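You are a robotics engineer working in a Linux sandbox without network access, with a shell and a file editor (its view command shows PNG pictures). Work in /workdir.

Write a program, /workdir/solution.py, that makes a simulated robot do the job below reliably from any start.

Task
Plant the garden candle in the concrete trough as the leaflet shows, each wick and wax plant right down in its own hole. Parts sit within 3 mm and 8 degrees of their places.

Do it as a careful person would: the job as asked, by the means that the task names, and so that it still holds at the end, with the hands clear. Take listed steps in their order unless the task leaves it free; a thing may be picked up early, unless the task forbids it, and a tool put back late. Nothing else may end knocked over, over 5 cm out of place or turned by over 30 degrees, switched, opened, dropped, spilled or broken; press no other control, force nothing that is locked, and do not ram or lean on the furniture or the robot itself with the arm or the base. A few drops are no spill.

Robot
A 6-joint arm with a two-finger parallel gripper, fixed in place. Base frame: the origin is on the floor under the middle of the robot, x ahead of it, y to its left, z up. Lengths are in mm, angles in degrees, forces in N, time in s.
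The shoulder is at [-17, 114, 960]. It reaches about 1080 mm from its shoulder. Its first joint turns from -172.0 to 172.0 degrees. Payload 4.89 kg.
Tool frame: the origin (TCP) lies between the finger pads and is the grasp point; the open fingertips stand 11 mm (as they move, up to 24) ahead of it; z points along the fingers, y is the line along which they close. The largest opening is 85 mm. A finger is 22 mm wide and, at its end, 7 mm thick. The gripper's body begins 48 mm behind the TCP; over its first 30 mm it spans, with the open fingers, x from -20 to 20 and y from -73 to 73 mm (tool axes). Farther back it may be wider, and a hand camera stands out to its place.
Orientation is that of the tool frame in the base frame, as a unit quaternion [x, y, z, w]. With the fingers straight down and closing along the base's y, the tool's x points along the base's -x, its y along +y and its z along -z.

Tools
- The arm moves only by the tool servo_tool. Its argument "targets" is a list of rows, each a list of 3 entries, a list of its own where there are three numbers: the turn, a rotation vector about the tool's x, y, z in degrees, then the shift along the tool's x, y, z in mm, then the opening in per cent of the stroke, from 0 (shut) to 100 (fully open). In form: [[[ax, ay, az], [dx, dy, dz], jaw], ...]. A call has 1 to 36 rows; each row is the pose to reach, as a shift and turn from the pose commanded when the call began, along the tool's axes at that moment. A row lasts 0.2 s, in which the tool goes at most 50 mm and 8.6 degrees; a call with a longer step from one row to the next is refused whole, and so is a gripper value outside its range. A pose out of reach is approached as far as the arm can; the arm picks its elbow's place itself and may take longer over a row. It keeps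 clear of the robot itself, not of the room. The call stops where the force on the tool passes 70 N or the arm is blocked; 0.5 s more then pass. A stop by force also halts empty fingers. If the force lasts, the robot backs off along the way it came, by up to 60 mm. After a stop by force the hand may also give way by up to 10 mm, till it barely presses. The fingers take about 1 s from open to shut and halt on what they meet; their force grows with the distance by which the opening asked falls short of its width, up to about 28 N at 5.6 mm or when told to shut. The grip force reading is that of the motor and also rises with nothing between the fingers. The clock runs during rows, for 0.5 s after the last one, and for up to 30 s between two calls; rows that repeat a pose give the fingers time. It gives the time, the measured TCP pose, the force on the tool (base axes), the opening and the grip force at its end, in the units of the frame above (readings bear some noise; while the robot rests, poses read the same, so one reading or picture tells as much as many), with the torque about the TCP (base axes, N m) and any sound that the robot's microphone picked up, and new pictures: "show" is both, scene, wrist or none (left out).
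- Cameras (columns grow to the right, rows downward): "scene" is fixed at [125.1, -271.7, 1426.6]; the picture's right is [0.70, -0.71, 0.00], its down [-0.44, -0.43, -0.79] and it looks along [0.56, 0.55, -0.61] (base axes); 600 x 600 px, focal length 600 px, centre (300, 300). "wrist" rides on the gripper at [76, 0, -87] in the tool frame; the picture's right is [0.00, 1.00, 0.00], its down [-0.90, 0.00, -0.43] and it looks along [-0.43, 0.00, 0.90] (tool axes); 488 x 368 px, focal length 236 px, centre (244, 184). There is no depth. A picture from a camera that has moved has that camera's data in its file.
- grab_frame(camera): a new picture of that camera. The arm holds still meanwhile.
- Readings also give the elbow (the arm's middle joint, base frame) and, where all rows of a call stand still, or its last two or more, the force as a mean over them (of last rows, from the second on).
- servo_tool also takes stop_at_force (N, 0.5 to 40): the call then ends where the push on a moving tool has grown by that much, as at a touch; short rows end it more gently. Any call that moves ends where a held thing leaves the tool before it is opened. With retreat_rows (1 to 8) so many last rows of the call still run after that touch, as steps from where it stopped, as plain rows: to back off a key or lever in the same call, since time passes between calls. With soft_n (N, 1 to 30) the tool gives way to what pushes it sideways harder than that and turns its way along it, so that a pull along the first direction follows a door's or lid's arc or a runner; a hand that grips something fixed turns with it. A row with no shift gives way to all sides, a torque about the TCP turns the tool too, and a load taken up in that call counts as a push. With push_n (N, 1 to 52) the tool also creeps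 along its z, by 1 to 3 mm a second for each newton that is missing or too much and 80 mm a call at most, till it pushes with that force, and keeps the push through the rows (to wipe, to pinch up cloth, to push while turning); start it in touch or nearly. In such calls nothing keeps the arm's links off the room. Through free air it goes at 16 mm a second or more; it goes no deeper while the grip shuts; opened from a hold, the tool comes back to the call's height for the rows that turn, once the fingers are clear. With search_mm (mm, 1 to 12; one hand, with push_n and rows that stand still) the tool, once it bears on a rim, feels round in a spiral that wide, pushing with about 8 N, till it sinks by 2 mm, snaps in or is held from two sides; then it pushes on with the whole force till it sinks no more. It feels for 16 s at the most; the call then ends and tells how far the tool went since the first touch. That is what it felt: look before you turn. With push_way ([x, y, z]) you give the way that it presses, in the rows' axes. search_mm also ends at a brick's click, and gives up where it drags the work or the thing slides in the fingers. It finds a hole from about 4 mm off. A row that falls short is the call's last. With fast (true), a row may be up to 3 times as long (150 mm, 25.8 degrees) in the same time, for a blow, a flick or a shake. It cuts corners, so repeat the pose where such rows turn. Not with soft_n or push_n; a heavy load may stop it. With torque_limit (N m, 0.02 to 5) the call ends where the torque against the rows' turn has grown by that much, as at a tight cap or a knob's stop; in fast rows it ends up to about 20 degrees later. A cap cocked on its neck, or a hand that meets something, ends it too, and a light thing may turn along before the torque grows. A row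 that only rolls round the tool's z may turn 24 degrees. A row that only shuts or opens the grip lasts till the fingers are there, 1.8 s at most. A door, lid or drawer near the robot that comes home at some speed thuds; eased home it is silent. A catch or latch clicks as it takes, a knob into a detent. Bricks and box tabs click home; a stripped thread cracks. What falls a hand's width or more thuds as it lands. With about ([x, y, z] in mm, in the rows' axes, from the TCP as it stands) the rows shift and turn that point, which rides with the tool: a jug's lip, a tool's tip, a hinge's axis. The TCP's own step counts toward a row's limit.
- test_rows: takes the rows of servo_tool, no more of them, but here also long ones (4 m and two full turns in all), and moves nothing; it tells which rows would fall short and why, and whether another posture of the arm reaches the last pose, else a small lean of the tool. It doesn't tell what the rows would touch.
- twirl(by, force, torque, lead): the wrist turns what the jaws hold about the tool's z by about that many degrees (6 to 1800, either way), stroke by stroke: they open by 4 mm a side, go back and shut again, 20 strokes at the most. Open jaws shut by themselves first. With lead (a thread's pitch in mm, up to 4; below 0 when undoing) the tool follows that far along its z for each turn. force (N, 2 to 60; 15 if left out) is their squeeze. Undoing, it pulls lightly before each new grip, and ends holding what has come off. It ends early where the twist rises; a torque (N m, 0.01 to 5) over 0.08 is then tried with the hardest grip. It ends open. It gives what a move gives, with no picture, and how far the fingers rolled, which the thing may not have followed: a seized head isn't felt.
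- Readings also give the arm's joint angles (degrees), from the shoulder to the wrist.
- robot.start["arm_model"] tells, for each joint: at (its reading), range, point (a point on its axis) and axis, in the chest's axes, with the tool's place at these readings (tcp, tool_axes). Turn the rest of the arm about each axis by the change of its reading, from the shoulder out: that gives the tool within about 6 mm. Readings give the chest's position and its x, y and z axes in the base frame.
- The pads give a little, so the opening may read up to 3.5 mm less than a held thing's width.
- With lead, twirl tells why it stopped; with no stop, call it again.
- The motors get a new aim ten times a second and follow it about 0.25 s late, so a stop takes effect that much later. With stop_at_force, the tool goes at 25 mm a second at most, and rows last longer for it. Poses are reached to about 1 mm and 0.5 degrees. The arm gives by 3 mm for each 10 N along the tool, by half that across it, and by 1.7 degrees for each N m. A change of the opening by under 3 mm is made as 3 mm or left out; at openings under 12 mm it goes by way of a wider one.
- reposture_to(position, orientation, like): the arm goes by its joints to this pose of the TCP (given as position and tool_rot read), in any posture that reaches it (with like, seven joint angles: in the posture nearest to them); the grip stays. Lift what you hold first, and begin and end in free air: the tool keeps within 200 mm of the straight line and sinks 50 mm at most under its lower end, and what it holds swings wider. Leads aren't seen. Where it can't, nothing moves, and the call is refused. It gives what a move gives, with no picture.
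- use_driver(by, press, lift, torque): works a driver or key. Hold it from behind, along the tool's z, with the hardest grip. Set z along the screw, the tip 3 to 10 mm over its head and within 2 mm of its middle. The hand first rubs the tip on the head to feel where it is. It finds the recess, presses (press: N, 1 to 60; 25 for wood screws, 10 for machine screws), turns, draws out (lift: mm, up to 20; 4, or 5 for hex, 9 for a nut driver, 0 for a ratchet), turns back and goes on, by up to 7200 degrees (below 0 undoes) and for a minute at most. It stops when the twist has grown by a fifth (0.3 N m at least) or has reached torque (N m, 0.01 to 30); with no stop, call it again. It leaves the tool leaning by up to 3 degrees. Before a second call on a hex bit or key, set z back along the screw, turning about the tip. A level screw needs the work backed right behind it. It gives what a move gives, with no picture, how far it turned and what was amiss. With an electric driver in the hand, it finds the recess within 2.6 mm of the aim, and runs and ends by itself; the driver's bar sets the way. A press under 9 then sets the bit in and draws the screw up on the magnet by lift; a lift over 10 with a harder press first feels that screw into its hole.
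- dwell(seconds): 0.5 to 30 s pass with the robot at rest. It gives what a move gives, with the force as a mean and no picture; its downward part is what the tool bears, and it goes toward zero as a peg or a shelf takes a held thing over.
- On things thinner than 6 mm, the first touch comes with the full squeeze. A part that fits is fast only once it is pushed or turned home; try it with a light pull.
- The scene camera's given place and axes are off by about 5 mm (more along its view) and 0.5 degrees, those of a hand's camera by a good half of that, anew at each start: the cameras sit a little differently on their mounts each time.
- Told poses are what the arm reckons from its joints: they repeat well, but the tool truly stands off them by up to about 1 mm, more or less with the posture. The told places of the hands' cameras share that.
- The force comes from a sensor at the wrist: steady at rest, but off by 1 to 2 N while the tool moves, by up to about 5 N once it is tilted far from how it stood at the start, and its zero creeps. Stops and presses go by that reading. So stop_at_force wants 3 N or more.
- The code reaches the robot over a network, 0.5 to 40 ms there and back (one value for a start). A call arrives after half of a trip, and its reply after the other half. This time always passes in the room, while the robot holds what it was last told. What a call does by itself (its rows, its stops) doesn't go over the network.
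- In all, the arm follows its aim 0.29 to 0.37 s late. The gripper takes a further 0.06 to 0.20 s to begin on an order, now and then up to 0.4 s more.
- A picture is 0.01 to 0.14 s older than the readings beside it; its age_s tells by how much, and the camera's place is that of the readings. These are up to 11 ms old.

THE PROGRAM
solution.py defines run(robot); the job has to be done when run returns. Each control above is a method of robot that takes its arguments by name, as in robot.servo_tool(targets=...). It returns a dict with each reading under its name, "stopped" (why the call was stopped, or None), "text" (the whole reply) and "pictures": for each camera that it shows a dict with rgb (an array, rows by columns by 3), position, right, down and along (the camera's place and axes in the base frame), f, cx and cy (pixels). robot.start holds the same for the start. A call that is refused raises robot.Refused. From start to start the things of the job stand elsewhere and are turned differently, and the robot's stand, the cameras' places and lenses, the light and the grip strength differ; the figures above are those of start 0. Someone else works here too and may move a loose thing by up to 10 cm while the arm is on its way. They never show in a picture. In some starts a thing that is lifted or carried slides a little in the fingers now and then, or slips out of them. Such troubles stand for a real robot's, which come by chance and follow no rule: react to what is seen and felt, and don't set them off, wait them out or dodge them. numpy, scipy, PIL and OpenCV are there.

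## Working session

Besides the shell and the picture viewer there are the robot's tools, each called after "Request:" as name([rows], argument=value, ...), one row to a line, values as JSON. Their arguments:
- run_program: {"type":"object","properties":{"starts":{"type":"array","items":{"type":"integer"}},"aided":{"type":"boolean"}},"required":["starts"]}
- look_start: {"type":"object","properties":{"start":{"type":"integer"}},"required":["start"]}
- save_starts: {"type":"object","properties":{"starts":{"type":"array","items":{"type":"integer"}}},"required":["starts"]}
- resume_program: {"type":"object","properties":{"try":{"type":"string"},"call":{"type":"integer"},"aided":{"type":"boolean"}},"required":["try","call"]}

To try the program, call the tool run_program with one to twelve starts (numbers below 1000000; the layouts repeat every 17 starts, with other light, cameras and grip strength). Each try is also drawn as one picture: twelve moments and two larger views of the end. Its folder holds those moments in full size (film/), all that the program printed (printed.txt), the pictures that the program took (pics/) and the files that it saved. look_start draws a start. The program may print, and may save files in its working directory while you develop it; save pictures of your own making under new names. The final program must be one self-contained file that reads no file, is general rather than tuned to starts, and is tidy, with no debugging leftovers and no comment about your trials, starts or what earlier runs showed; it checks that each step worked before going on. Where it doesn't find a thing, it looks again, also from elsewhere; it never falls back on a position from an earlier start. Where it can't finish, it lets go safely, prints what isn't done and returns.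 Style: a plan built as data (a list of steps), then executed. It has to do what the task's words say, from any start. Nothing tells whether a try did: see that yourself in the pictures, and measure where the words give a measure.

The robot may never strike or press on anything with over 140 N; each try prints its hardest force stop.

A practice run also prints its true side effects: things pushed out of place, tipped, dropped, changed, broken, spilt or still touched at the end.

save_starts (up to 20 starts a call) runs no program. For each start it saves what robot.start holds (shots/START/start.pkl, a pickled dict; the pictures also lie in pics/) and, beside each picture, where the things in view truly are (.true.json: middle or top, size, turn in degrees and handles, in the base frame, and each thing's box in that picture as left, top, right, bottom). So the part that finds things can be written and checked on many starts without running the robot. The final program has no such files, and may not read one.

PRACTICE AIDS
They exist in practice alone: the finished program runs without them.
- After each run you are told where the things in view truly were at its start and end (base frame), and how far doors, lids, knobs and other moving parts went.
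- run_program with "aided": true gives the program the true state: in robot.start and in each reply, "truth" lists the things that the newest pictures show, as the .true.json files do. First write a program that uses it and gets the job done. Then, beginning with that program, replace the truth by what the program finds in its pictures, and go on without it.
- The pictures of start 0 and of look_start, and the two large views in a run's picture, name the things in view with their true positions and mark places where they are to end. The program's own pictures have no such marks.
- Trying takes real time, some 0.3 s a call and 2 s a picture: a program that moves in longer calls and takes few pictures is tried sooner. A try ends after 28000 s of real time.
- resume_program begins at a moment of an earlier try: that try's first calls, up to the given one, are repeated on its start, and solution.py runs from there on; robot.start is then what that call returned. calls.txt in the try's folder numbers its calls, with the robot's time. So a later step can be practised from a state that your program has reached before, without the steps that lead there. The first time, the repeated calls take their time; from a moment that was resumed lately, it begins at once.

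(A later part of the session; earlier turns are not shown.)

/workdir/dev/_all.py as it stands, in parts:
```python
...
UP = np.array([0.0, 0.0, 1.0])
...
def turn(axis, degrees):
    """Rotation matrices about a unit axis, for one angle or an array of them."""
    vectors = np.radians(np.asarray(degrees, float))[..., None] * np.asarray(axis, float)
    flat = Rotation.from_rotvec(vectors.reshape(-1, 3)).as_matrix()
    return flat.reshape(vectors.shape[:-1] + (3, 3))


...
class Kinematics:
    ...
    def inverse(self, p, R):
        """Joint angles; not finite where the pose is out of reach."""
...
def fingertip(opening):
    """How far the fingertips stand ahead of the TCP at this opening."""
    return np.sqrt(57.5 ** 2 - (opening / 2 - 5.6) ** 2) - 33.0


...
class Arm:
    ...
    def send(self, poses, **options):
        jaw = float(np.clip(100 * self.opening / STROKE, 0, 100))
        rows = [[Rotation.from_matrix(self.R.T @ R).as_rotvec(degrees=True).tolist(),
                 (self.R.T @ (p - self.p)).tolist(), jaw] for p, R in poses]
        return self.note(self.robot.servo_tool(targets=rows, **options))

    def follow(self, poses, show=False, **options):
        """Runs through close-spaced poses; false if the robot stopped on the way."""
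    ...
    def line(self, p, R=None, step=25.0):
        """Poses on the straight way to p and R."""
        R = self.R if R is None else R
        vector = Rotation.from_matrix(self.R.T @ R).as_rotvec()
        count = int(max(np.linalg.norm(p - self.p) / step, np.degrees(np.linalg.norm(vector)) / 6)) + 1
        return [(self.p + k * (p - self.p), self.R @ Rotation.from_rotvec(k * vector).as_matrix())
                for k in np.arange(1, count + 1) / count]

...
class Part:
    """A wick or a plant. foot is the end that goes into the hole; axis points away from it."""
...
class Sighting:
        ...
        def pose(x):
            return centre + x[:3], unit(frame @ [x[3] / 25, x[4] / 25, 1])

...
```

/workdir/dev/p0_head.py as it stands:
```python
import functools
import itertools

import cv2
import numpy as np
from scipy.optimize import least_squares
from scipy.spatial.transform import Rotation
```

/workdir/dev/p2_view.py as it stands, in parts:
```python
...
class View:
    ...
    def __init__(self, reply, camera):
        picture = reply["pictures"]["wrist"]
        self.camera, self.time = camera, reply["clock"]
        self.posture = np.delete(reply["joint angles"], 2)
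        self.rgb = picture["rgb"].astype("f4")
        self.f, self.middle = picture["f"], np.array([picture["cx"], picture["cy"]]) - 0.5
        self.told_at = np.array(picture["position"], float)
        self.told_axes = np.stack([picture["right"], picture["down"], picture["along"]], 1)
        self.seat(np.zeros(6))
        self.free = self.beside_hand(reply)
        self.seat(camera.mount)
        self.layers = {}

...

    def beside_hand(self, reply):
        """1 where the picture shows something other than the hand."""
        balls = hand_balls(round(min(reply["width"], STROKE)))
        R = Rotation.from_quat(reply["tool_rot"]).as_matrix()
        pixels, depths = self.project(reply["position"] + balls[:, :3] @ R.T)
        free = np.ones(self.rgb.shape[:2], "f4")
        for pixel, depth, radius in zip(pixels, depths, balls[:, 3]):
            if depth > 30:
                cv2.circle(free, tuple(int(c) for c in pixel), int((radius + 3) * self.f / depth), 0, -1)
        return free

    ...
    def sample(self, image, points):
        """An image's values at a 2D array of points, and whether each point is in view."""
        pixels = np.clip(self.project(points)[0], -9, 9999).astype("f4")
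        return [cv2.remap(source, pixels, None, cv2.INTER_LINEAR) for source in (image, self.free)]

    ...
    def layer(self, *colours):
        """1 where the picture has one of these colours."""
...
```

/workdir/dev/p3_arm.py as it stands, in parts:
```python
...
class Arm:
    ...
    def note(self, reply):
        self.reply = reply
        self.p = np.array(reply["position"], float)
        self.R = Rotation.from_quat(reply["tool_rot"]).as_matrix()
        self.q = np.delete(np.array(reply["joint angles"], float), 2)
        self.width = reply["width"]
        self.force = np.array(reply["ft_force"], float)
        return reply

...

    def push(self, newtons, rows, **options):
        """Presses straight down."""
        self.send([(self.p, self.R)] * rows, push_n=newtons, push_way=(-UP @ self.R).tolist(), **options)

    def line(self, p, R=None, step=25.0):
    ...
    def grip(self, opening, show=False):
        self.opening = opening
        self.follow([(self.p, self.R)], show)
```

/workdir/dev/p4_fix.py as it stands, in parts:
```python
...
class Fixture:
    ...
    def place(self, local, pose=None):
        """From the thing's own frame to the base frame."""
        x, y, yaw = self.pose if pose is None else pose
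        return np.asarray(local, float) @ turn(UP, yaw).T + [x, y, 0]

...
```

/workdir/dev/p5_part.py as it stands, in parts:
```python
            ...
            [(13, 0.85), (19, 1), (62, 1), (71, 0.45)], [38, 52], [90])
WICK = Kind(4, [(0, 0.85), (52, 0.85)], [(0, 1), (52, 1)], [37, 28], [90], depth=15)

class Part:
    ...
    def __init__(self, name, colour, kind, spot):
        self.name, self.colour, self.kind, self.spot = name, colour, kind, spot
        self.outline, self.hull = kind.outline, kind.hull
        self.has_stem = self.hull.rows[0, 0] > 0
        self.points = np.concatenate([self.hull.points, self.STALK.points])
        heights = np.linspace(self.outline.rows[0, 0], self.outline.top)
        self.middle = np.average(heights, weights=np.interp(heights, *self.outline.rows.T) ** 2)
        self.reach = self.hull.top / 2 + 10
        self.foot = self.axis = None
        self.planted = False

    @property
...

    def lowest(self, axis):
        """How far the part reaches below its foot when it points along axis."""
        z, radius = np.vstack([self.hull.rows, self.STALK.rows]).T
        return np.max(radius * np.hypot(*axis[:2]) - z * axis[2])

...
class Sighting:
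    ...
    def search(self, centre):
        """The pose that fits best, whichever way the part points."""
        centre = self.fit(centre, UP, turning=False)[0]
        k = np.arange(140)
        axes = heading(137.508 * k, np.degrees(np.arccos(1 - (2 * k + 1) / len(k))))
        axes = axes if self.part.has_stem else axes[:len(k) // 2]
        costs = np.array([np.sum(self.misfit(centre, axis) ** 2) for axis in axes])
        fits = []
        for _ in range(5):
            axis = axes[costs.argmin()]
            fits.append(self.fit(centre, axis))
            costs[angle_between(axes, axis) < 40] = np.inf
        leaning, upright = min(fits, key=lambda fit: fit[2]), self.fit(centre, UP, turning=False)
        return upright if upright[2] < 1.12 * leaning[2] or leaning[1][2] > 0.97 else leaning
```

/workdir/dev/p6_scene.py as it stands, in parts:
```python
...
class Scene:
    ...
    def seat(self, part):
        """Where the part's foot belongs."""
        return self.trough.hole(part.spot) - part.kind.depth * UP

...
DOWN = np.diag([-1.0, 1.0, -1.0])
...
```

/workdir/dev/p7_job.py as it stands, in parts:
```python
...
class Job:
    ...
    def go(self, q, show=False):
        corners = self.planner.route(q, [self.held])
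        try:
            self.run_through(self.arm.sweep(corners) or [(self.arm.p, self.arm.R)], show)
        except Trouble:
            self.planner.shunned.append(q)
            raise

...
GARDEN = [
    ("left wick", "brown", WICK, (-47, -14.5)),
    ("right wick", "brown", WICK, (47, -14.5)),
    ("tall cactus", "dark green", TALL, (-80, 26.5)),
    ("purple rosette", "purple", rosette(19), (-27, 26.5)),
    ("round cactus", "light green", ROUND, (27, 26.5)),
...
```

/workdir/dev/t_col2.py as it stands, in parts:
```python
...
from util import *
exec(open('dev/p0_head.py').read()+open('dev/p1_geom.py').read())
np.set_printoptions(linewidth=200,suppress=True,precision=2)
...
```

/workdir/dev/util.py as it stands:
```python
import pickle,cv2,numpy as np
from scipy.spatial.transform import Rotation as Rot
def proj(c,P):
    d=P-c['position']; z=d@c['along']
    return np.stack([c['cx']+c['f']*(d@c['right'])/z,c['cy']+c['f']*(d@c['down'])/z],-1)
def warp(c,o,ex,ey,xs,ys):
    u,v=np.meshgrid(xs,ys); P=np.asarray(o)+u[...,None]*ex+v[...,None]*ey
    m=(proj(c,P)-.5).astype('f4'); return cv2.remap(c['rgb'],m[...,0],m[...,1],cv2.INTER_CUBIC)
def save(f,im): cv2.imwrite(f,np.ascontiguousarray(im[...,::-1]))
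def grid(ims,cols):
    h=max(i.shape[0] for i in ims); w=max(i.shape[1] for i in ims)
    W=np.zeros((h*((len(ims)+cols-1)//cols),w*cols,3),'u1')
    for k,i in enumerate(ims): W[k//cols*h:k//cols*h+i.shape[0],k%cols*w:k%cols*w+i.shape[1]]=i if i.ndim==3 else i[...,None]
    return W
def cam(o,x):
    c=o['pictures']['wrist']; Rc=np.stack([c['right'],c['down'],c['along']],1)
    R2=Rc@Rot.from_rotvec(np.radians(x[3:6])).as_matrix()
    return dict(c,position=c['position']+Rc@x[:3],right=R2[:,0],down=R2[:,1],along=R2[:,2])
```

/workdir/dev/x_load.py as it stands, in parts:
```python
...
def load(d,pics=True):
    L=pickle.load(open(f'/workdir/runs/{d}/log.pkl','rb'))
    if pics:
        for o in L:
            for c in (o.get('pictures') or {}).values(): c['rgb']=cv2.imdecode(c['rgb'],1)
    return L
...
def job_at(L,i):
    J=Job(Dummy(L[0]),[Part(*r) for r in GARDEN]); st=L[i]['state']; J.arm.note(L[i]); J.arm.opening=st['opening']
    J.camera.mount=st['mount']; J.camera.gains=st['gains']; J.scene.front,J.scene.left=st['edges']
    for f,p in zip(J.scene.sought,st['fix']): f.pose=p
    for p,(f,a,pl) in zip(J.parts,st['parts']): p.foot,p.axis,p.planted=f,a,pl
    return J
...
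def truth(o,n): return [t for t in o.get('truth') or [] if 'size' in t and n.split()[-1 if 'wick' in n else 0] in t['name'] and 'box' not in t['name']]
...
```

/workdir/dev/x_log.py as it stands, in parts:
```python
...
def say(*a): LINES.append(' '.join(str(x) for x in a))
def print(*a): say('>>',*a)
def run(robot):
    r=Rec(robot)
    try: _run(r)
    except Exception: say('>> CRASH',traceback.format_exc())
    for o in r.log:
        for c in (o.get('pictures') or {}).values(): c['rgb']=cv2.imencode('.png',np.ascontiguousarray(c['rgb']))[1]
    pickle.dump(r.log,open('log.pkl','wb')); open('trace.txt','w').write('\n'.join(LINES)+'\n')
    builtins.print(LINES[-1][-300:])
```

View /tmp/a.png

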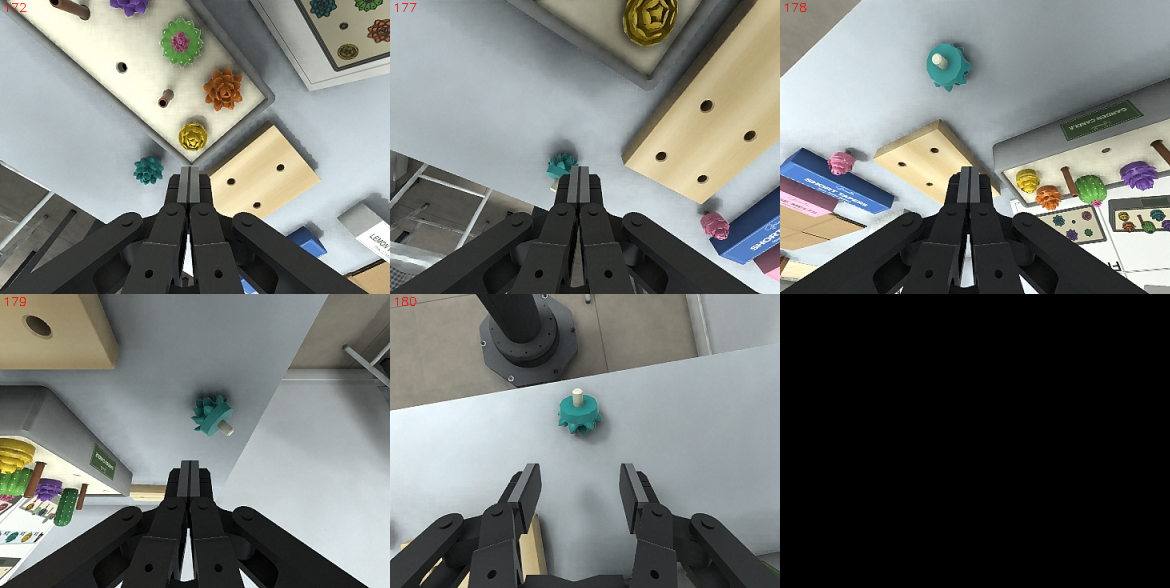

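```bash
cd /workdir && cat build.sh
cat > dev/x_resume.py <<'E'


def restore(robot, d, i):
    L=pickle.load(open(f'/workdir/runs/{d}/log.pkl','rb')); st=L[i]['state']
    robot.start.setdefault('arm_model',L[0]['arm_model'])
    J=Job(robot,[Part(*r) for r in GARDEN]); J.arm.opening=st['opening']
    J.camera.mount=st['mount']; J.camera.gains=st['gains']; J.scene.front,J.scene.left=st['edges']
    for f,p in zip(J.scene.sought,st['fix']): f.pose=p
    for p,(f,a,pl) in zip(J.parts,st['parts']): p.foot,p.axis,p.planted=f,a,pl
    return J
E
cat > dev/e_drag.py <<'E'


def tell(J,names):
    for t in J.arm.reply.get('truth') or []:
        if 'centre' in t and any(n in t['name'] for n in names): say('   ',t['name'],t['centre'],t.get('yaw'),t.get('tilt'))
def drag(self,top,way,n,spin=0,names=()):
    J=self; arm=J.arm; arm.opening=0
    R=turn(UP,spin)@DOWN; p=np.array(top,float)+fingertip(0)*UP
    J.go(arm.kin.inverse(p+55*UP,R),show=True); tell(J,names)
    arm.follow(arm.line(p+10*UP,R)); arm.follow(arm.line(p-6*UP,R,2),stop_at_force=3)
    arm.send(arm.line(arm.p+np.array(way,float),step=3),push_n=n,push_way=(-UP@arm.R).tolist())
    arm.follow(arm.line(arm.p+60*UP,step=10),show=True); tell(J,names)
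Job.drag=drag
def _run(robot):
    J=restore(robot,'010_start7',24); names=('board','wick','block','tray','stand')
    say([t['name'] for t in robot.start.get('truth') or []])
    b=[f for f in J.scene.fixtures if f.name=='board' and f.pose[1]>400][0]; say(b.pose)
    J.drag([*(b.pose[:2]+[-25,0]),760],[0,30,0],10,names=names)
    J.parts[0].foot=None
    J.drag([*(b.pose[:2]+[-25,30]),760],[0,15,0],25,names=names)
    J.drag([707,411,748],[-50,0,0],5,spin=90,names=names)
E
./build.sh dev dev/x_resume.py dev/e_drag.py; python - <<'E'
exec(open('/workdir/dev/x_load.py').read())
L=load('010_start7',False); print(L[24]['state']['fix']); print([ (t['name'],t.get('centre'),t.get('size'),t.get('yaw')) for t in L[24]['truth']])
E
```

```text
#!/bin/bash
# build.sh [dev [extra files]] -> solution.py
cd /workdir/dev; F="p0_head.py p1_geom.py p3_arm.py p2_view.py p4_fix.py p5_part.py p6_scene.py p7_job.py"
cat $F > /workdir/dev/_all.py
if [ "$1" = dev ]; then shift; cat $F "$@" x_log.py > ../solution.py; else cat $F > ../solution.py; fi
python -m py_compile ../solution.py && wc -l ../solution.py
1556 ../solution.py
[array([769.7, 260. , 270.4]), array([920.2, 130.7, -77. ]), array([ 985.7, -475.4,  -89.8]), array([726.3,  22.1,  90.4]), array([747.5, 482.2,  98.3]), array([ 648.8, -150.1,    2.4]), array([ 623.3, -235.2,   -4. ]), array([ 808.3, -204.7,   98.4])]
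[('concrete candle trough', [769.0, 260.0, 763.0], [250.0, 120.0, 46.0], -90.0), ('tall wax cactus', [818.0, -104.0, 775.0], [24.0, 24.0, 71.0], 102.0), ('purple wax rosette', [726.0, -102.0, 761.0], [38.0, 38.0, 39.0], 157.0), ('round wax cactus', [657.0, 208.0, 764.0], [34.0, 34.0, 48.0], 145.0), ('orange wax rosette', [712.0, 612.0, 759.0], [38.0, 38.0, 39.0], -156.0), ('pink wax bloom', [555.0, 94.0, 759.0], [34.0, 34.0, 39.0], -128.0), ('teal wax rosette', [809.0, 109.0, 759.0], [40.0, 40.0, 39.0], 5.0), ('yellow wax bloom', [557.0, 304.0, 759.0], [34.0, 34.0, 39.0], -125.0), ('wooden tube wick', [707.0, 405.0, 744.0], [8.0, 8.0, 52.0], -93.0), ('wooden tube wick', [751.0, 451.0, 771.0], [8.0, 8.0, 52.0], -83.0), ('plant board', [747.0, 483.0, 750.0], [112.0, 176.0, 20.0], -82.0), ('garden candle leaflet', [999.0, 149.0, 873.0], [420.0, 193.0, 265.0], -77.0), ('plant board', [726.0, 22.0, 750.0], [112.0, 176.0, 20.0], -90.0)]cat: dev/x_resume.py: No such file or directory
cat: dev/e_drag.py: No such file or directory
```

```bash
cd /workdir && ./build.sh dev x_resume.py e_drag.py
```

```text
1587 ../solution.py
```

Request:
resume_program(try="010_start7", call=24, aided=true)

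```text
start 7: the program ran to its end; ended at 1104 s after 332 calls; force stops 0; side effects: none; picture: runs/011_start7/film.png
truly, at the start (base frame, mm): concrete candle trough middle [769.0, 260.0, 763.0], turned -90.0 degrees; tall wax cactus middle [818.0, -104.0, 775.0], turned 102.0 degrees; purple wax rosette middle [726.0, -102.0, 761.0], turned 157.0 degrees; round wax cactus middle [657.0, 208.0, 764.0], turned 145.0 degrees; orange wax rosette middle [712.0, 612.0, 759.0], turned -156.0 degrees; pink wax bloom middle [555.0, 94.0, 759.0], turned -128.0 degrees; teal wax rosette middle [809.0, 109.0, 759.0], turned 5.0 degrees; yellow wax bloom middle [557.0, 304.0, 759.0], turned -125.0 degrees; wooden tube wick middle [743.0, 512.0, 771.0], turned -82.0 degrees; wooden tube wick middle [752.0, 454.0, 771.0], turned -82.0 degrees; pink melt box middle [623.0, -235.0, 757.0], turned -4.0 degrees; blue taper box middle [648.0, -150.0, 753.0], turned 2.0 degrees; brown carton left bottom flap middle [593.0, -375.0, 748.0], turned to 0.0 degrees (shut 90.0, open 0.0); brown carton front bottom flap middle [589.0, -405.0, 742.0], turned to 0.0 degrees (shut 90.0, open 0.0)
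truly, at the end (base frame, mm): concrete candle trough middle [769.0, 260.0, 763.0], turned -90.0 degrees; tall wax cactus middle [796.0, 341.0, 803.0], turned 132.0 degrees; purple wax rosette middle [796.0, 287.0, 787.0], turned -104.0 degrees; round wax cactus middle [796.0, 234.0, 792.0], turned -169.0 degrees; orange wax rosette middle [797.0, 181.0, 787.0], turned 162.0 degrees; pink wax bloom middle [742.0, 352.0, 787.0], turned 180.0 degrees; teal wax rosette middle [743.0, 259.0, 787.0], turned 150.0 degrees; yellow wax bloom middle [744.0, 167.0, 787.0], turned -50.0 degrees; wooden tube wick middle [707.0, 408.0, 744.0], turned -93.0 degrees; wooden tube wick middle [755.0, 307.0, 792.0], turned -95.0 degrees
truly, parts that move: brown carton left bottom flap turns from 90 (shut) to 0 (open) degrees: 0 at the start, 0 to 0 on the way, 0 at the end; brown carton front bottom flap turns from 90 (shut) to 0 (open) degrees: 0 at the start, 0 to 0 on the way, 0 at the end; brown carton left top flap turns from 90 (shut) to 0 (open) degrees: 0 at the start, 0 to 0 on the way, 0 at the end; brown carton left wall turns from 90 (shut) to 0 (open) degrees: 2 at the start, 2 to 2 on the way, 2 at the end
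>> Not done: right wick
```

```bash
cd /workdir && sed -i 's/^def _run(robot)/def run(robot)/' dev/e_drag.py && sed -i 's/builtins.print(LINES\[-1\]\[-300:\])/builtins.print(LINES[-1][-300:])/' dev/x_log.py && ./build.sh dev x_resume.py e_drag.py
```

```text
1587 ../solution.py
```

Request:
resume_program(try="010_start7", call=24, aided=true)

```text
start 7: the program ran to its end; ended at 107 s after 15 calls; force stops 0; side effects: garden wick is still touched; picture: runs/012_start7/film.png
truly, at the start (base frame, mm): concrete candle trough middle [769.0, 260.0, 763.0], turned -90.0 degrees; tall wax cactus middle [818.0, -104.0, 775.0], turned 102.0 degrees; purple wax rosette middle [726.0, -102.0, 761.0], turned 157.0 degrees; round wax cactus middle [657.0, 208.0, 764.0], turned 145.0 degrees; orange wax rosette middle [712.0, 612.0, 759.0], turned -156.0 degrees; pink wax bloom middle [555.0, 94.0, 759.0], turned -128.0 degrees; teal wax rosette middle [809.0, 109.0, 759.0], turned 5.0 degrees; yellow wax bloom middle [557.0, 304.0, 759.0], turned -125.0 degrees; wooden tube wick middle [743.0, 512.0, 771.0], turned -82.0 degrees; wooden tube wick middle [752.0, 454.0, 771.0], turned -82.0 degrees; pink melt box middle [623.0, -235.0, 757.0], turned -4.0 degrees; blue taper box middle [648.0, -150.0, 753.0], turned 2.0 degrees; brown carton left bottom flap middle [593.0, -375.0, 748.0], turned to 0.0 degrees (shut 90.0, open 0.0); brown carton front bottom flap middle [589.0, -405.0, 742.0], turned to 0.0 degrees (shut 90.0, open 0.0)
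truly, at the end (base frame, mm): concrete candle trough middle [769.0, 260.0, 763.0], turned -90.0 degrees; tall wax cactus middle [818.0, -104.0, 775.0], turned 102.0 degrees; round wax cactus middle [657.0, 208.0, 764.0], turned 145.0 degrees; orange wax rosette middle [712.0, 612.0, 759.0], turned -156.0 degrees; pink wax bloom middle [555.0, 94.0, 759.0], turned -128.0 degrees; yellow wax bloom middle [557.0, 304.0, 759.0], turned -125.0 degrees; wooden tube wick middle [657.0, 410.0, 823.0], turned 13.0 degrees; wooden tube wick middle [754.0, 492.0, 771.0], turned -83.0 degrees; plant board middle [750.0, 520.0, 750.0], turned -83.0 degrees; plant board middle [726.0, 22.0, 750.0], turned -90.0 degrees; garden candle leaflet middle [999.0, 149.0, 873.0], turned -77.0 degrees
truly, parts that move: brown carton left bottom flap turns from 90 (shut) to 0 (open) degrees: 0 at the start, 0 to 0 on the way, 0 at the end; brown carton front bottom flap turns from 90 (shut) to 0 (open) degrees: 0 at the start, 0 to 0 on the way, 0 at the end
    plant board [726.0, 22.0, 750.0] -90.0 0
```

```bash
cd /workdir && cat runs/012_start7/trace.txt | cut -c1-220
```

```text
['concrete candle trough', 'tall wax cactus', 'purple wax rosette', 'round wax cactus', 'orange wax rosette', 'pink wax bloom', 'teal wax rosette', 'yellow wax bloom', 'wooden tube wick', 'wooden tube wick', 'plant board
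[747.52806771 482.17899836  98.3205387 ]
#1  drag t 79.6 cpu 0.1 [722.9, 482.9, 838.7] tilt 0 F [-0.2, -0.1, -0.3] w 8.0 P  
    wooden tube wick [723.0, 483.0, 815.0] -81.0 0
    wooden tube wick [752.0, 454.0, 771.0] -82.0 0
    plant board [747.0, 483.0, 750.0] -82.0 0
#2  drag t 80.6 cpu 0.0 [723.5, 481.9, 800.5] tilt 0 F [-0.4, -0.4, 11.8] w 8.0   
#3  drag t 81.7 cpu 0.0 [723.5, 481.9, 800.6] tilt 0 F [-0.1, 0.2, 1.5] w 8.0  stopped in row 3: the force on the tool changed by as much as was aske 
#4  drag t 84.4 cpu 0.0 [723.2, 510.3, 800.6] tilt 0 F [-0.2, -3.0, 10.2] w 8.0   
#5  drag t 86.6 cpu 0.0 [722.7, 511.7, 855.7] tilt 0 F [0.1, 0.1, -0.5] w 8.0 P  
    wooden tube wick [722.0, 512.0, 841.0] -80.0 2
    wooden tube wick [752.0, 479.0, 771.0] -83.0 0
    plant board [748.0, 508.0, 750.0] -83.0 0
#6  drag t 87.8 cpu 0.0 [723.3, 512.4, 839.7] tilt 0 F [-0.2, 0.1, 0.4] w 8.0 P  
    wooden tube wick [723.0, 512.0, 825.0] -80.0 2
    wooden tube wick [752.0, 479.0, 771.0] -83.0 0
    plant board [748.0, 508.0, 750.0] -83.0 0
#7  drag t 88.8 cpu 0.0 [722.1, 512.2, 799.0] tilt 0 F [-1.7, -1.2, 10.6] w 8.0   
#8  drag t 89.9 cpu 0.0 [722.1, 512.2, 799.1] tilt 0 F [0.1, 0.1, 1.1] w 8.0  stopped in row 3: the force on the tool changed by as much as was aske 
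#9  drag t 91.9 cpu 0.0 [723.3, 526.5, 787.5] tilt 0 F [-2.3, -3.7, 14.5] w 7.6   
#10  drag t 94.1 cpu 0.0 [722.1, 527.3, 839.5] tilt 0 F [-0.3, 0.1, -0.2] w 7.6 P  
    wooden tube wick [721.0, 527.0, 838.0] -79.0 0
    wooden tube wick [754.0, 492.0, 771.0] -83.0 0
    plant board [750.0, 520.0, 750.0] -83.0 0
#11  drag t 97.5 cpu 0.0 [707.5, 410.7, 827.0] tilt 0 F [0.0, 0.7, 0.1] w 7.6 P  
    wooden tube wick [708.0, 409.0, 824.0] 13.0 0
    wooden tube wick [754.0, 492.0, 771.0] -83.0 0
    plant board [750.0, 520.0, 750.0] -83.0 0
    plant board [726.0, 22.0, 750.0] -90.0 0
#12  drag t 98.5 cpu 0.0 [707.5, 410.3, 782.2] tilt 0 F [0.0, 0.5, -0.1] w 7.6   
#13  drag t 100.9 cpu 0.0 [706.8, 410.9, 768.9] tilt 0 F [0.0, 0.2, 0.4] w 7.6  stopped in row 8: the force on the tool changed by as much as was aske 
#14  drag t 104.9 cpu 0.0 [657.2, 410.9, 768.5] tilt 0 F [1.2, 0.2, 3.5] w 7.6   
#15  drag t 107.1 cpu 0.0 [656.6, 411.4, 825.9] tilt 0 F [0.5, 0.1, -0.2] w 7.6 P  
    wooden tube wick [657.0, 410.0, 823.0] 13.0 1
    wooden tube wick [754.0, 492.0, 771.0] -83.0 0
    plant board [750.0, 520.0, 750.0] -83.0 0
    plant board [726.0, 22.0, 750.0] -90.0 0
```

```bash
cd /workdir && python - <<'E'
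exec(open('/workdir/dev/x_load.py').read())
for d in ('011_start7','012_start7'):
    L=load(d,False); o=L[0]; print(o['clock'],o['position'],o['width'],o.get('stopped'),[t['centre'] for t in truth(o,'wick')],'arm_model' in o)
    for o in L[1:3]: print('  ',o['clock'],o['position'],o['width'],o.get('stopped'),[t['centre'] for t in truth(o,'wick')])
L=load('010_start12',False); print(L[147]['clock'],L[147]['state']['parts'][7], L[147]['position'])
E
head -30 runs/010_start7/calls.txt | tail -8; head -3 runs/012_start7/calls.txt;  sed -n 22,27p runs/012_start7/calls.txt
```

```text
76.3 [776.5, 355.7, 874.2] 0.0 stopped in row 7: the held thing left the tool; the commanded pose is now the measured one [[707.0, 405.0, 744.0], [751.0, 451.0, 771.0]] True
   79.3 [429.6, 540.2, 1039.7] 0.0 None [[707.0, 408.0, 744.0], [751.0, 451.0, 771.0]]
   81.9 [428.5, 219.9, 1040.6] 0.0 None [[707.0, 408.0, 744.0], [751.0, 451.0, 771.0]]
77.2 [771.9, 212.6, 876.7] 8.0 None [[773.0, 213.0, 853.0], [752.0, 454.0, 771.0]] True
   79.6 [722.9, 482.9, 838.7] 8.0 None [[723.0, 483.0, 815.0], [752.0, 454.0, 771.0]]
   80.6 [723.5, 481.9, 800.5] 8.0 None [[723.0, 482.0, 786.0], [752.0, 454.0, 771.0]]
389.4 (array([633.4, 214.6, 774. ]), array([ 0.2, -0.6, -0.7]), False) [650.7, 220.5, 833.0]
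23 74.3 s servo_tool
24 76.3 s servo_tool
25 80.5 s servo_tool
26 85.3 s servo_tool
27 89.1 s servo_tool
28 91.3 s servo_tool
29 96.7 s servo_tool
30 99.4 s servo_tool
1 1.6 s servo_tool
2 4.2 s servo_tool
3 6.8 s servo_tool
22 72.9 s servo_tool
23 74.3 s servo_tool
24 77.2 s servo_tool
25 79.6 s servo_tool
26 80.6 s servo_tool
27 81.7 s servo_tool
```

```bash
cd /workdir && cat > dev/e_drag.py <<'E'


def tell(J,names):
    for t in J.arm.reply.get('truth') or []:
        if 'centre' in t and any(n in t['name'] for n in names): say('   ',t['name'],t['centre'],t.get('yaw'),t.get('tilt')); r=t
    return r
def drag(self,top,way,n,spin=0,names=()):
    J=self; arm=J.arm; arm.opening=0
    R=turn(UP,spin)@DOWN; p=np.array(top,float)+fingertip(0)*UP
    J.go(arm.kin.inverse(p+55*UP,R),show=True); tell(J,names)
    arm.follow(arm.line(p+10*UP,R)); arm.follow(arm.line(p-20*UP,R,2),stop_at_force=3)
    arm.send(arm.line(arm.p+np.array(way,float),step=3),push_n=n,push_way=(-UP@arm.R).tolist(),show='wrist'); tell(J,names)
    arm.follow(arm.line(arm.p+60*UP,step=10),show=True); return tell(J,names)
Job.drag=drag
def run(robot):
    J=restore(robot,'010_start12',147); names=('teal',)
    J.parts[7].foot=None
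    t=J.drag([641,201,782],[20,-35,0],4,names=names)
    for w in ([0,40,0],[10,40,0],[-10,-40,0]):
        t=J.drag([*t['centre'][:2],782],w,4,names=names)
E
./build.sh dev x_resume.py e_drag.py
```

```text
1586 ../solution.py
```

Request:
resume_program(try="010_start12", call=147, aided=true)

```text
start 12: the program ran to its end; ended at 435 s after 20 calls; force stops 0; side effects: none; picture: runs/013_start12/film.png
truly, at the start (base frame, mm): concrete candle trough middle [544.0, 302.0, 763.0], turned 97.0 degrees; tall wax cactus middle [542.0, -16.0, 752.0], turned -13.0 degrees; purple wax rosette middle [414.0, 311.0, 759.0], turned -6.0 degrees; round wax cactus middle [661.0, 409.0, 764.0], turned -104.0 degrees; orange wax rosette middle [437.0, 603.0, 759.0], turned -35.0 degrees; pink wax bloom middle [441.0, 23.0, 759.0], turned -56.0 degrees; teal wax rosette middle [639.0, 201.0, 760.0], turned 162.0 degrees; yellow wax bloom middle [682.0, 618.0, 759.0], turned 17.0 degrees; wooden tube wick middle [558.0, 544.0, 771.0], turned -90.0 degrees; wooden tube wick middle [558.0, 486.0, 771.0], turned -90.0 degrees; plant board middle [605.0, 71.0, 750.0], turned -102.0 degrees; blue taper box middle [498.0, -100.0, 753.0], turned 2.0 degrees; white votive box middle [658.0, -155.0, 760.0], turned -82.0 degrees; pink melt box middle [473.0, -185.0, 757.0], turned -4.0 degrees; garden candle leaflet middle [818.0, 292.0, 873.0], turned -90.0 degrees
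truly, at the end (base frame, mm): concrete candle trough middle [544.0, 302.0, 763.0], turned 96.0 degrees; tall wax cactus middle [526.0, 219.0, 803.0], turned 159.0 degrees; purple wax rosette middle [520.0, 272.0, 787.0], turned 54.0 degrees; round wax cactus middle [514.0, 326.0, 792.0], turned 1.0 degrees; orange wax rosette middle [508.0, 378.0, 787.0], turned 75.0 degrees; pink wax bloom middle [441.0, 23.0, 759.0], turned -56.0 degrees; teal wax rosette middle [663.0, 205.0, 759.0], turned 169.0 degrees; yellow wax bloom middle [682.0, 618.0, 759.0], turned 17.0 degrees; wooden tube wick middle [553.0, 350.0, 792.0], turned -105.0 degrees; wooden tube wick middle [563.0, 256.0, 792.0], turned -120.0 degrees; garden candle leaflet middle [818.0, 292.0, 873.0], turned -90.0 degrees; plant board middle [605.0, 71.0, 750.0], turned -102.0 degrees; blue taper box middle [498.0, -100.0, 753.0], turned 2.0 degrees; plant board middle [558.0, 515.0, 750.0], turned -90.0 degrees; white votive box middle [658.0, -155.0, 760.0], turned -82.0 degrees; pink melt box middle [473.0, -185.0, 757.0], turned -4.0 degrees
truly, parts that move: brown carton left bottom flap turns from 90 (shut) to 0 (open) degrees: 0 at the start, 0 to 0 on the way, 0 at the end; brown carton left wall turns from 90 (shut) to 0 (open) degrees: 2 at the start, 2 to 2 on the way, 2 at the end; brown carton left top flap turns from 90 (shut) to 0 (open) degrees: 0 at the start, 0 to 0 on the way, 0 at the end; brown carton front top flap turns from 90 (shut) to 0 (open) degrees: 0 at the start, 0 to 0 on the way, 0 at the end
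    teal wax rosette [663.0, 205.0, 759.0] 169.0 180
```

```bash
cd /workdir && cat runs/013_start12/trace.txt | cut -c1-160
```

```text
#1  drag t 393.8 cpu 0.0 [641.1, 200.8, 861.5] tilt 0 F [-0.7, 0.6, 0.0] w 0.0 P  
    teal wax rosette [639.0, 201.0, 760.0] 162.0 136
#2  drag t 394.9 cpu 0.0 [640.4, 201.2, 815.6] tilt 0 F [0.0, 1.0, -0.2] w 0.0   
#3  drag t 397.7 cpu 0.0 [641.4, 200.5, 798.5] tilt 0 F [-0.4, 0.7, 0.6] w 0.0  stopped in row 11: the force on the tool changed by as much as was ask 
#4  drag t 401.1 cpu 0.0 [660.8, 165.2, 787.5] tilt 0 F [-0.5, 0.5, 1.9] w 0.0 P  
    teal wax rosette [647.0, 180.0, 761.0] 155.0 161
#5  drag t 403.3 cpu 0.0 [660.9, 165.3, 846.5] tilt 0 F [-0.4, 0.6, -0.3] w 0.0 P  
    teal wax rosette [644.0, 186.0, 759.0] 153.0 180
#6  drag t 404.5 cpu 0.0 [644.1, 185.8, 862.2] tilt 0 F [0.0, 0.7, -0.8] w 0.0 P  
    teal wax rosette [644.0, 186.0, 759.0] 153.0 180
#7  drag t 405.6 cpu 0.0 [644.5, 187.0, 815.9] tilt 0 F [-0.1, 0.8, -0.2] w 0.0   
#8  drag t 407.9 cpu 0.0 [643.8, 185.6, 802.2] tilt 0 F [-0.4, 0.5, 0.1] w 0.0  stopped in row 9: the force on the tool changed by as much as was aske 
#9  drag t 411.3 cpu 0.0 [643.7, 226.2, 794.4] tilt 0 F [-0.6, 0.5, 0.1] w 0.0 P  
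    teal wax rosette [662.0, 195.0, 760.0] 166.0 137
#10  drag t 413.6 cpu 0.0 [644.0, 226.6, 854.3] tilt 0 F [-0.7, 0.9, -0.7] w 0.0 P  
    teal wax rosette [666.0, 198.0, 760.0] 166.0 137
#11  drag t 414.8 cpu 0.0 [666.3, 197.7, 861.3] tilt 0 F [-1.1, 0.6, 0.0] w 0.0 P  
    teal wax rosette [669.0, 199.0, 760.0] 166.0 137
#12  drag t 415.8 cpu 0.0 [665.9, 198.3, 815.8] tilt 0 F [-0.6, 0.2, 0.1] w 0.0   
#13  drag t 418.6 cpu 0.0 [666.4, 198.0, 798.7] tilt 0 F [-0.6, 0.8, 0.5] w 0.0  stopped in row 11: the force on the tool changed by as much as was ask 
#14  drag t 422.0 cpu 0.0 [676.3, 238.0, 802.0] tilt 0 F [-0.6, 0.7, 1.6] w 0.0 P  
    teal wax rosette [680.0, 230.0, 761.0] 144.0 99
#15  drag t 424.2 cpu 0.0 [675.8, 237.3, 860.8] tilt 0 F [-0.7, 0.9, -0.1] w 0.0 P  
    teal wax rosette [682.0, 233.0, 760.0] 142.0 90
#16  drag t 425.5 cpu 0.0 [682.7, 232.8, 860.8] tilt 0 F [-1.0, 0.7, -0.3] w 0.0 P  
    teal wax rosette [681.0, 233.0, 760.0] 142.0 90
#17  drag t 426.5 cpu 0.0 [681.4, 233.6, 816.8] tilt 0 F [-0.4, 0.8, 0.3] w 0.0   
#18  drag t 429.0 cpu 0.0 [682.4, 233.1, 801.8] tilt 0 F [-0.3, 0.8, 1.0] w 0.0  stopped in row 10: the force on the tool changed by as much as was ask 
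#19  drag t 432.4 cpu 0.0 [671.7, 193.1, 795.8] tilt 0 F [0.0, 1.5, 2.0] w 0.0 P  
    teal wax rosette [663.0, 205.0, 760.0] 169.0 180
#20  drag t 434.7 cpu 0.0 [671.3, 193.1, 854.7] tilt 0 F [-0.2, 0.4, -0.3] w 0.0 P  
    teal wax rosette [663.0, 205.0, 759.0] 169.0 180
```

```bash
cd /workdir
python - <<'E'
exec(open('/workdir/dev/x_load.py').read())
for d in sorted(glob.glob('/workdir/runs/010*')+glob.glob('/workdir/runs/009*')):
    d=os.path.basename(d); L=load(d,False); st=L[20]['state']
    out=[]
    for i,o in enumerate(L[1:],1):
        if o.get('pictures') and o['tag'].endswith('bring/insert'):
            t=min(truth(o,o['part']),key=lambda t:np.linalg.norm(np.array(t['centre'])-o['position']))
            k=[j for j,r in enumerate(GARDEN) if r[0]==o['part']][0]
            J=job_at(L,i); P=J.parts[k]
            e=np.array(t['centre'])-(J.scene.seat(P)+(35+P.hull.top/2)*UP)
            if np.linalg.norm(e)>2.6 or min(t['tilt'],180-t['tilt'])>4: out.append(f"{o['part'][:6]} {e.round(0)} t{t['tilt']}")
    print(d,[k for k,f in enumerate(st['fix']) if f is None],out)
print({k:v for k,v in L[15]['pictures']['wrist'].items() if k!='rgb'})
E
```

```text
009_start13 [] []
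009_start5 [] []
010_start0 [] ['orange [-1. -0. -2.] t0']
010_start10 [] ['teal r [-0.  1. -0.] t9']
010_start11 [] ['orange [-1. -1.  0.] t10', 'teal r [-2. -0.  0.] t9']
010_start12 [] ['orange [ 1.  1. -0.] t16']
010_start14 [] ['orange [-1. -0. -0.] t11']
010_start15 [] ['round  [-0.  1. -5.] t0', 'pink b [ 2.  3. -2.] t1', 'yellow [-1.  0. -0.] t12']
010_start16 [] ['yellow [-0. -0. -1.] t6']
010_start2 [] []
010_start3 [] []
010_start7 [] ['right  [ 9. -4. -3.] t83']
010_start8 [] ['orange [-1. -0. -4.] t0', 'yellow [ 1. -1. -8.] t3']
010_start9 [] []Traceback (most recent call last):
  File "<stdin>", line 13, in <module>
KeyError: 'wrist'
```

```bash
cd /workdir && cp -r dev /workdir/dev_v1 && python - <<'E'
import re
def sub(f,a,b,n=1):
    s=open(f).read(); assert s.count(a)>=1,(f,a); assert n!=1 or s.count(a)==1,(f,a,s.count(a)); open(f,'w').write(s.replace(a,b))
sub('dev/p0_head.py','import functools','import copy\nimport functools')
# arm
sub('dev/p3_arm.py','''        self.reply = reply
''','''        self.reply, self.clock = reply, reply["clock"]
''')
sub('dev/p3_arm.py','''    def push(self, newtons, rows, **options):
        """Presses straight down."""
        self.send([(self.p, self.R)] * rows, push_n=newtons, push_way=(-UP @ self.R).tolist(), **options)
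''','''    def still(self, rows):
        return [(self.p, self.R)] * rows

    def push(self, newtons, poses, **options):
        """Presses straight down while running through the poses."""
        self.send(poses, push_n=newtons, push_way=(-UP @ self.R).tolist(), **options)
''')
sub('dev/p3_arm.py','self.follow([(self.p, self.R)], show)','self.follow(self.still(1), show)')
# view
sub('dev/p2_view.py','self.camera, self.time = camera, reply["clock"]','self.camera, self.time = camera, reply["clock"] - picture.get("age_s", 0)')
sub('dev/p2_view.py','''    def beside_hand(self''','''    def shifted(self, offset):
        """The same picture, as if the camera had stood elsewhere."""
        view = copy.copy(self)
        view.at = self.at + offset
        return view

    def beside_hand(self''')
# part
sub('dev/p5_part.py','[(0, 1), (52, 1)], [37, 28]','[(z, 1) for z in (0, 13, 26, 39, 52)], [37, 28]')
sub('dev/p5_part.py','''        self.foot = self.axis = None
''','''        self.foot = self.axis = None
        self.drift, self.time = np.zeros(3), 0.0
''')
sub('dev/p5_part.py','''    def lowest(self, axis):''','''    def advance(self, time):
        """Carries the pose on to this time; it changes only for a part that creeps."""
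        self.foot, self.time = self.foot + (time - self.time) * self.drift, time

    def keeping_pace(self, views):
        """The views as a camera that crept along with the part would have had them."""
        return [view.shifted((self.time - view.time) * self.drift) for view in views]

    def measure_drift(self, first, second):
        """Sets how fast the part creeps, from two pictures taken from one place."""
        offsets = np.stack(np.meshgrid(*[np.arange(-60.0, 61)] * 2, 0), -1)[:, :, 0]
        near = np.linalg.norm(offsets, axis=-1) < self.reach + 12
        points = self.centre + (first.time - self.time) * self.drift + offsets
        (a, seen_a), (b, seen_b) = (view.sample(view.layer(self.colour), points) for view in (first, second))
        a, b = (mask * near * seen_a * seen_b for mask in (a, b))
        shift = np.tensordot(b / (b.sum() + 1) - a / (a.sum() + 1), offsets)
        drift = shift / (second.time - first.time)
        self.drift = drift * (0.6 < np.linalg.norm(drift) < 6)

    def lowest(self, axis):''')
sub('dev/p5_part.py','''        return upright if upright[2] < 1.12 * leaning[2] or leaning[1][2] > 0.97 else leaning''','''        return upright if upright[2] < 1.12 * leaning[2] else leaning''')
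E
python - <<'E'
exec(open('/workdir/dev/x_load.py').read())
L=load('010_start9',False)
print([{k:v for k,v in o['pictures']['wrist'].items() if k!='rgb'} for o in L[:3]])
E
grep -n "last_seen" dev/*.py | head -20
```

```text
[{'position': array([ 477.5,   84.7, 1166.6]), 'right': array([-0.,  1., -0.]), 'down': array([0.9, 0. , 0.4]), 'along': array([ 0.4,  0. , -0.9]), 'f': 236.1, 'cx': 244.0, 'cy': 184.0, 'age_s': 0.022}, {'position': array([ 353.7, -100.7, 1127.7]), 'right': array([-0.,  1.,  0.]), 'down': array([0.9, 0. , 0.4]), 'along': array([ 0.4,  0. , -0.9]), 'f': 236.1, 'cx': 244.0, 'cy': 184.0, 'age_s': 0.029}, {'position': array([ 355.1,  220.2, 1127.5]), 'right': array([-0.,  1., -0.]), 'down': array([0.9, 0. , 0.4]), 'along': array([ 0.4,  0. , -0.9]), 'f': 236.1, 'cx': 244.0, 'cy': 184.0, 'age_s': 0.024}]
dev/_all.py:1243:        views = [self.look_over(self.last_seen)]
dev/_all.py:1244:        views.append(self.look_over(self.last_seen, views))
dev/_all.py:1267:            self.last_seen = part.centre
dev/_all.py:1325:        self.last_seen, part.foot = part.centre, None
dev/_all.py:1340:        self.last_seen = move.rest[0]
dev/_all.py:1363:                self.last_seen = scene.seat(part)
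dev/_all.py:1400:            self.last_seen = arm.p
dev/_all.py:1408:            self.last_seen = arm.p
dev/_all.py:1465:            self.last_seen = self.scene.seat(part)
dev/p7_job.py:79:        views = [self.look_over(self.last_seen)]
dev/p7_job.py:80:        views.append(self.look_over(self.last_seen, views))
dev/p7_job.py:103:            self.last_seen = part.centre
dev/p7_job.py:161:        self.last_seen, part.foot = part.centre, None
dev/p7_job.py:176:        self.last_seen = move.rest[0]
dev/p7_job.py:199:                self.last_seen = scene.seat(part)
dev/p7_job.py:236:            self.last_seen = arm.p
dev/p7_job.py:244:            self.last_seen = arm.p
dev/p7_job.py:301:            self.last_seen = self.scene.seat(part)
```

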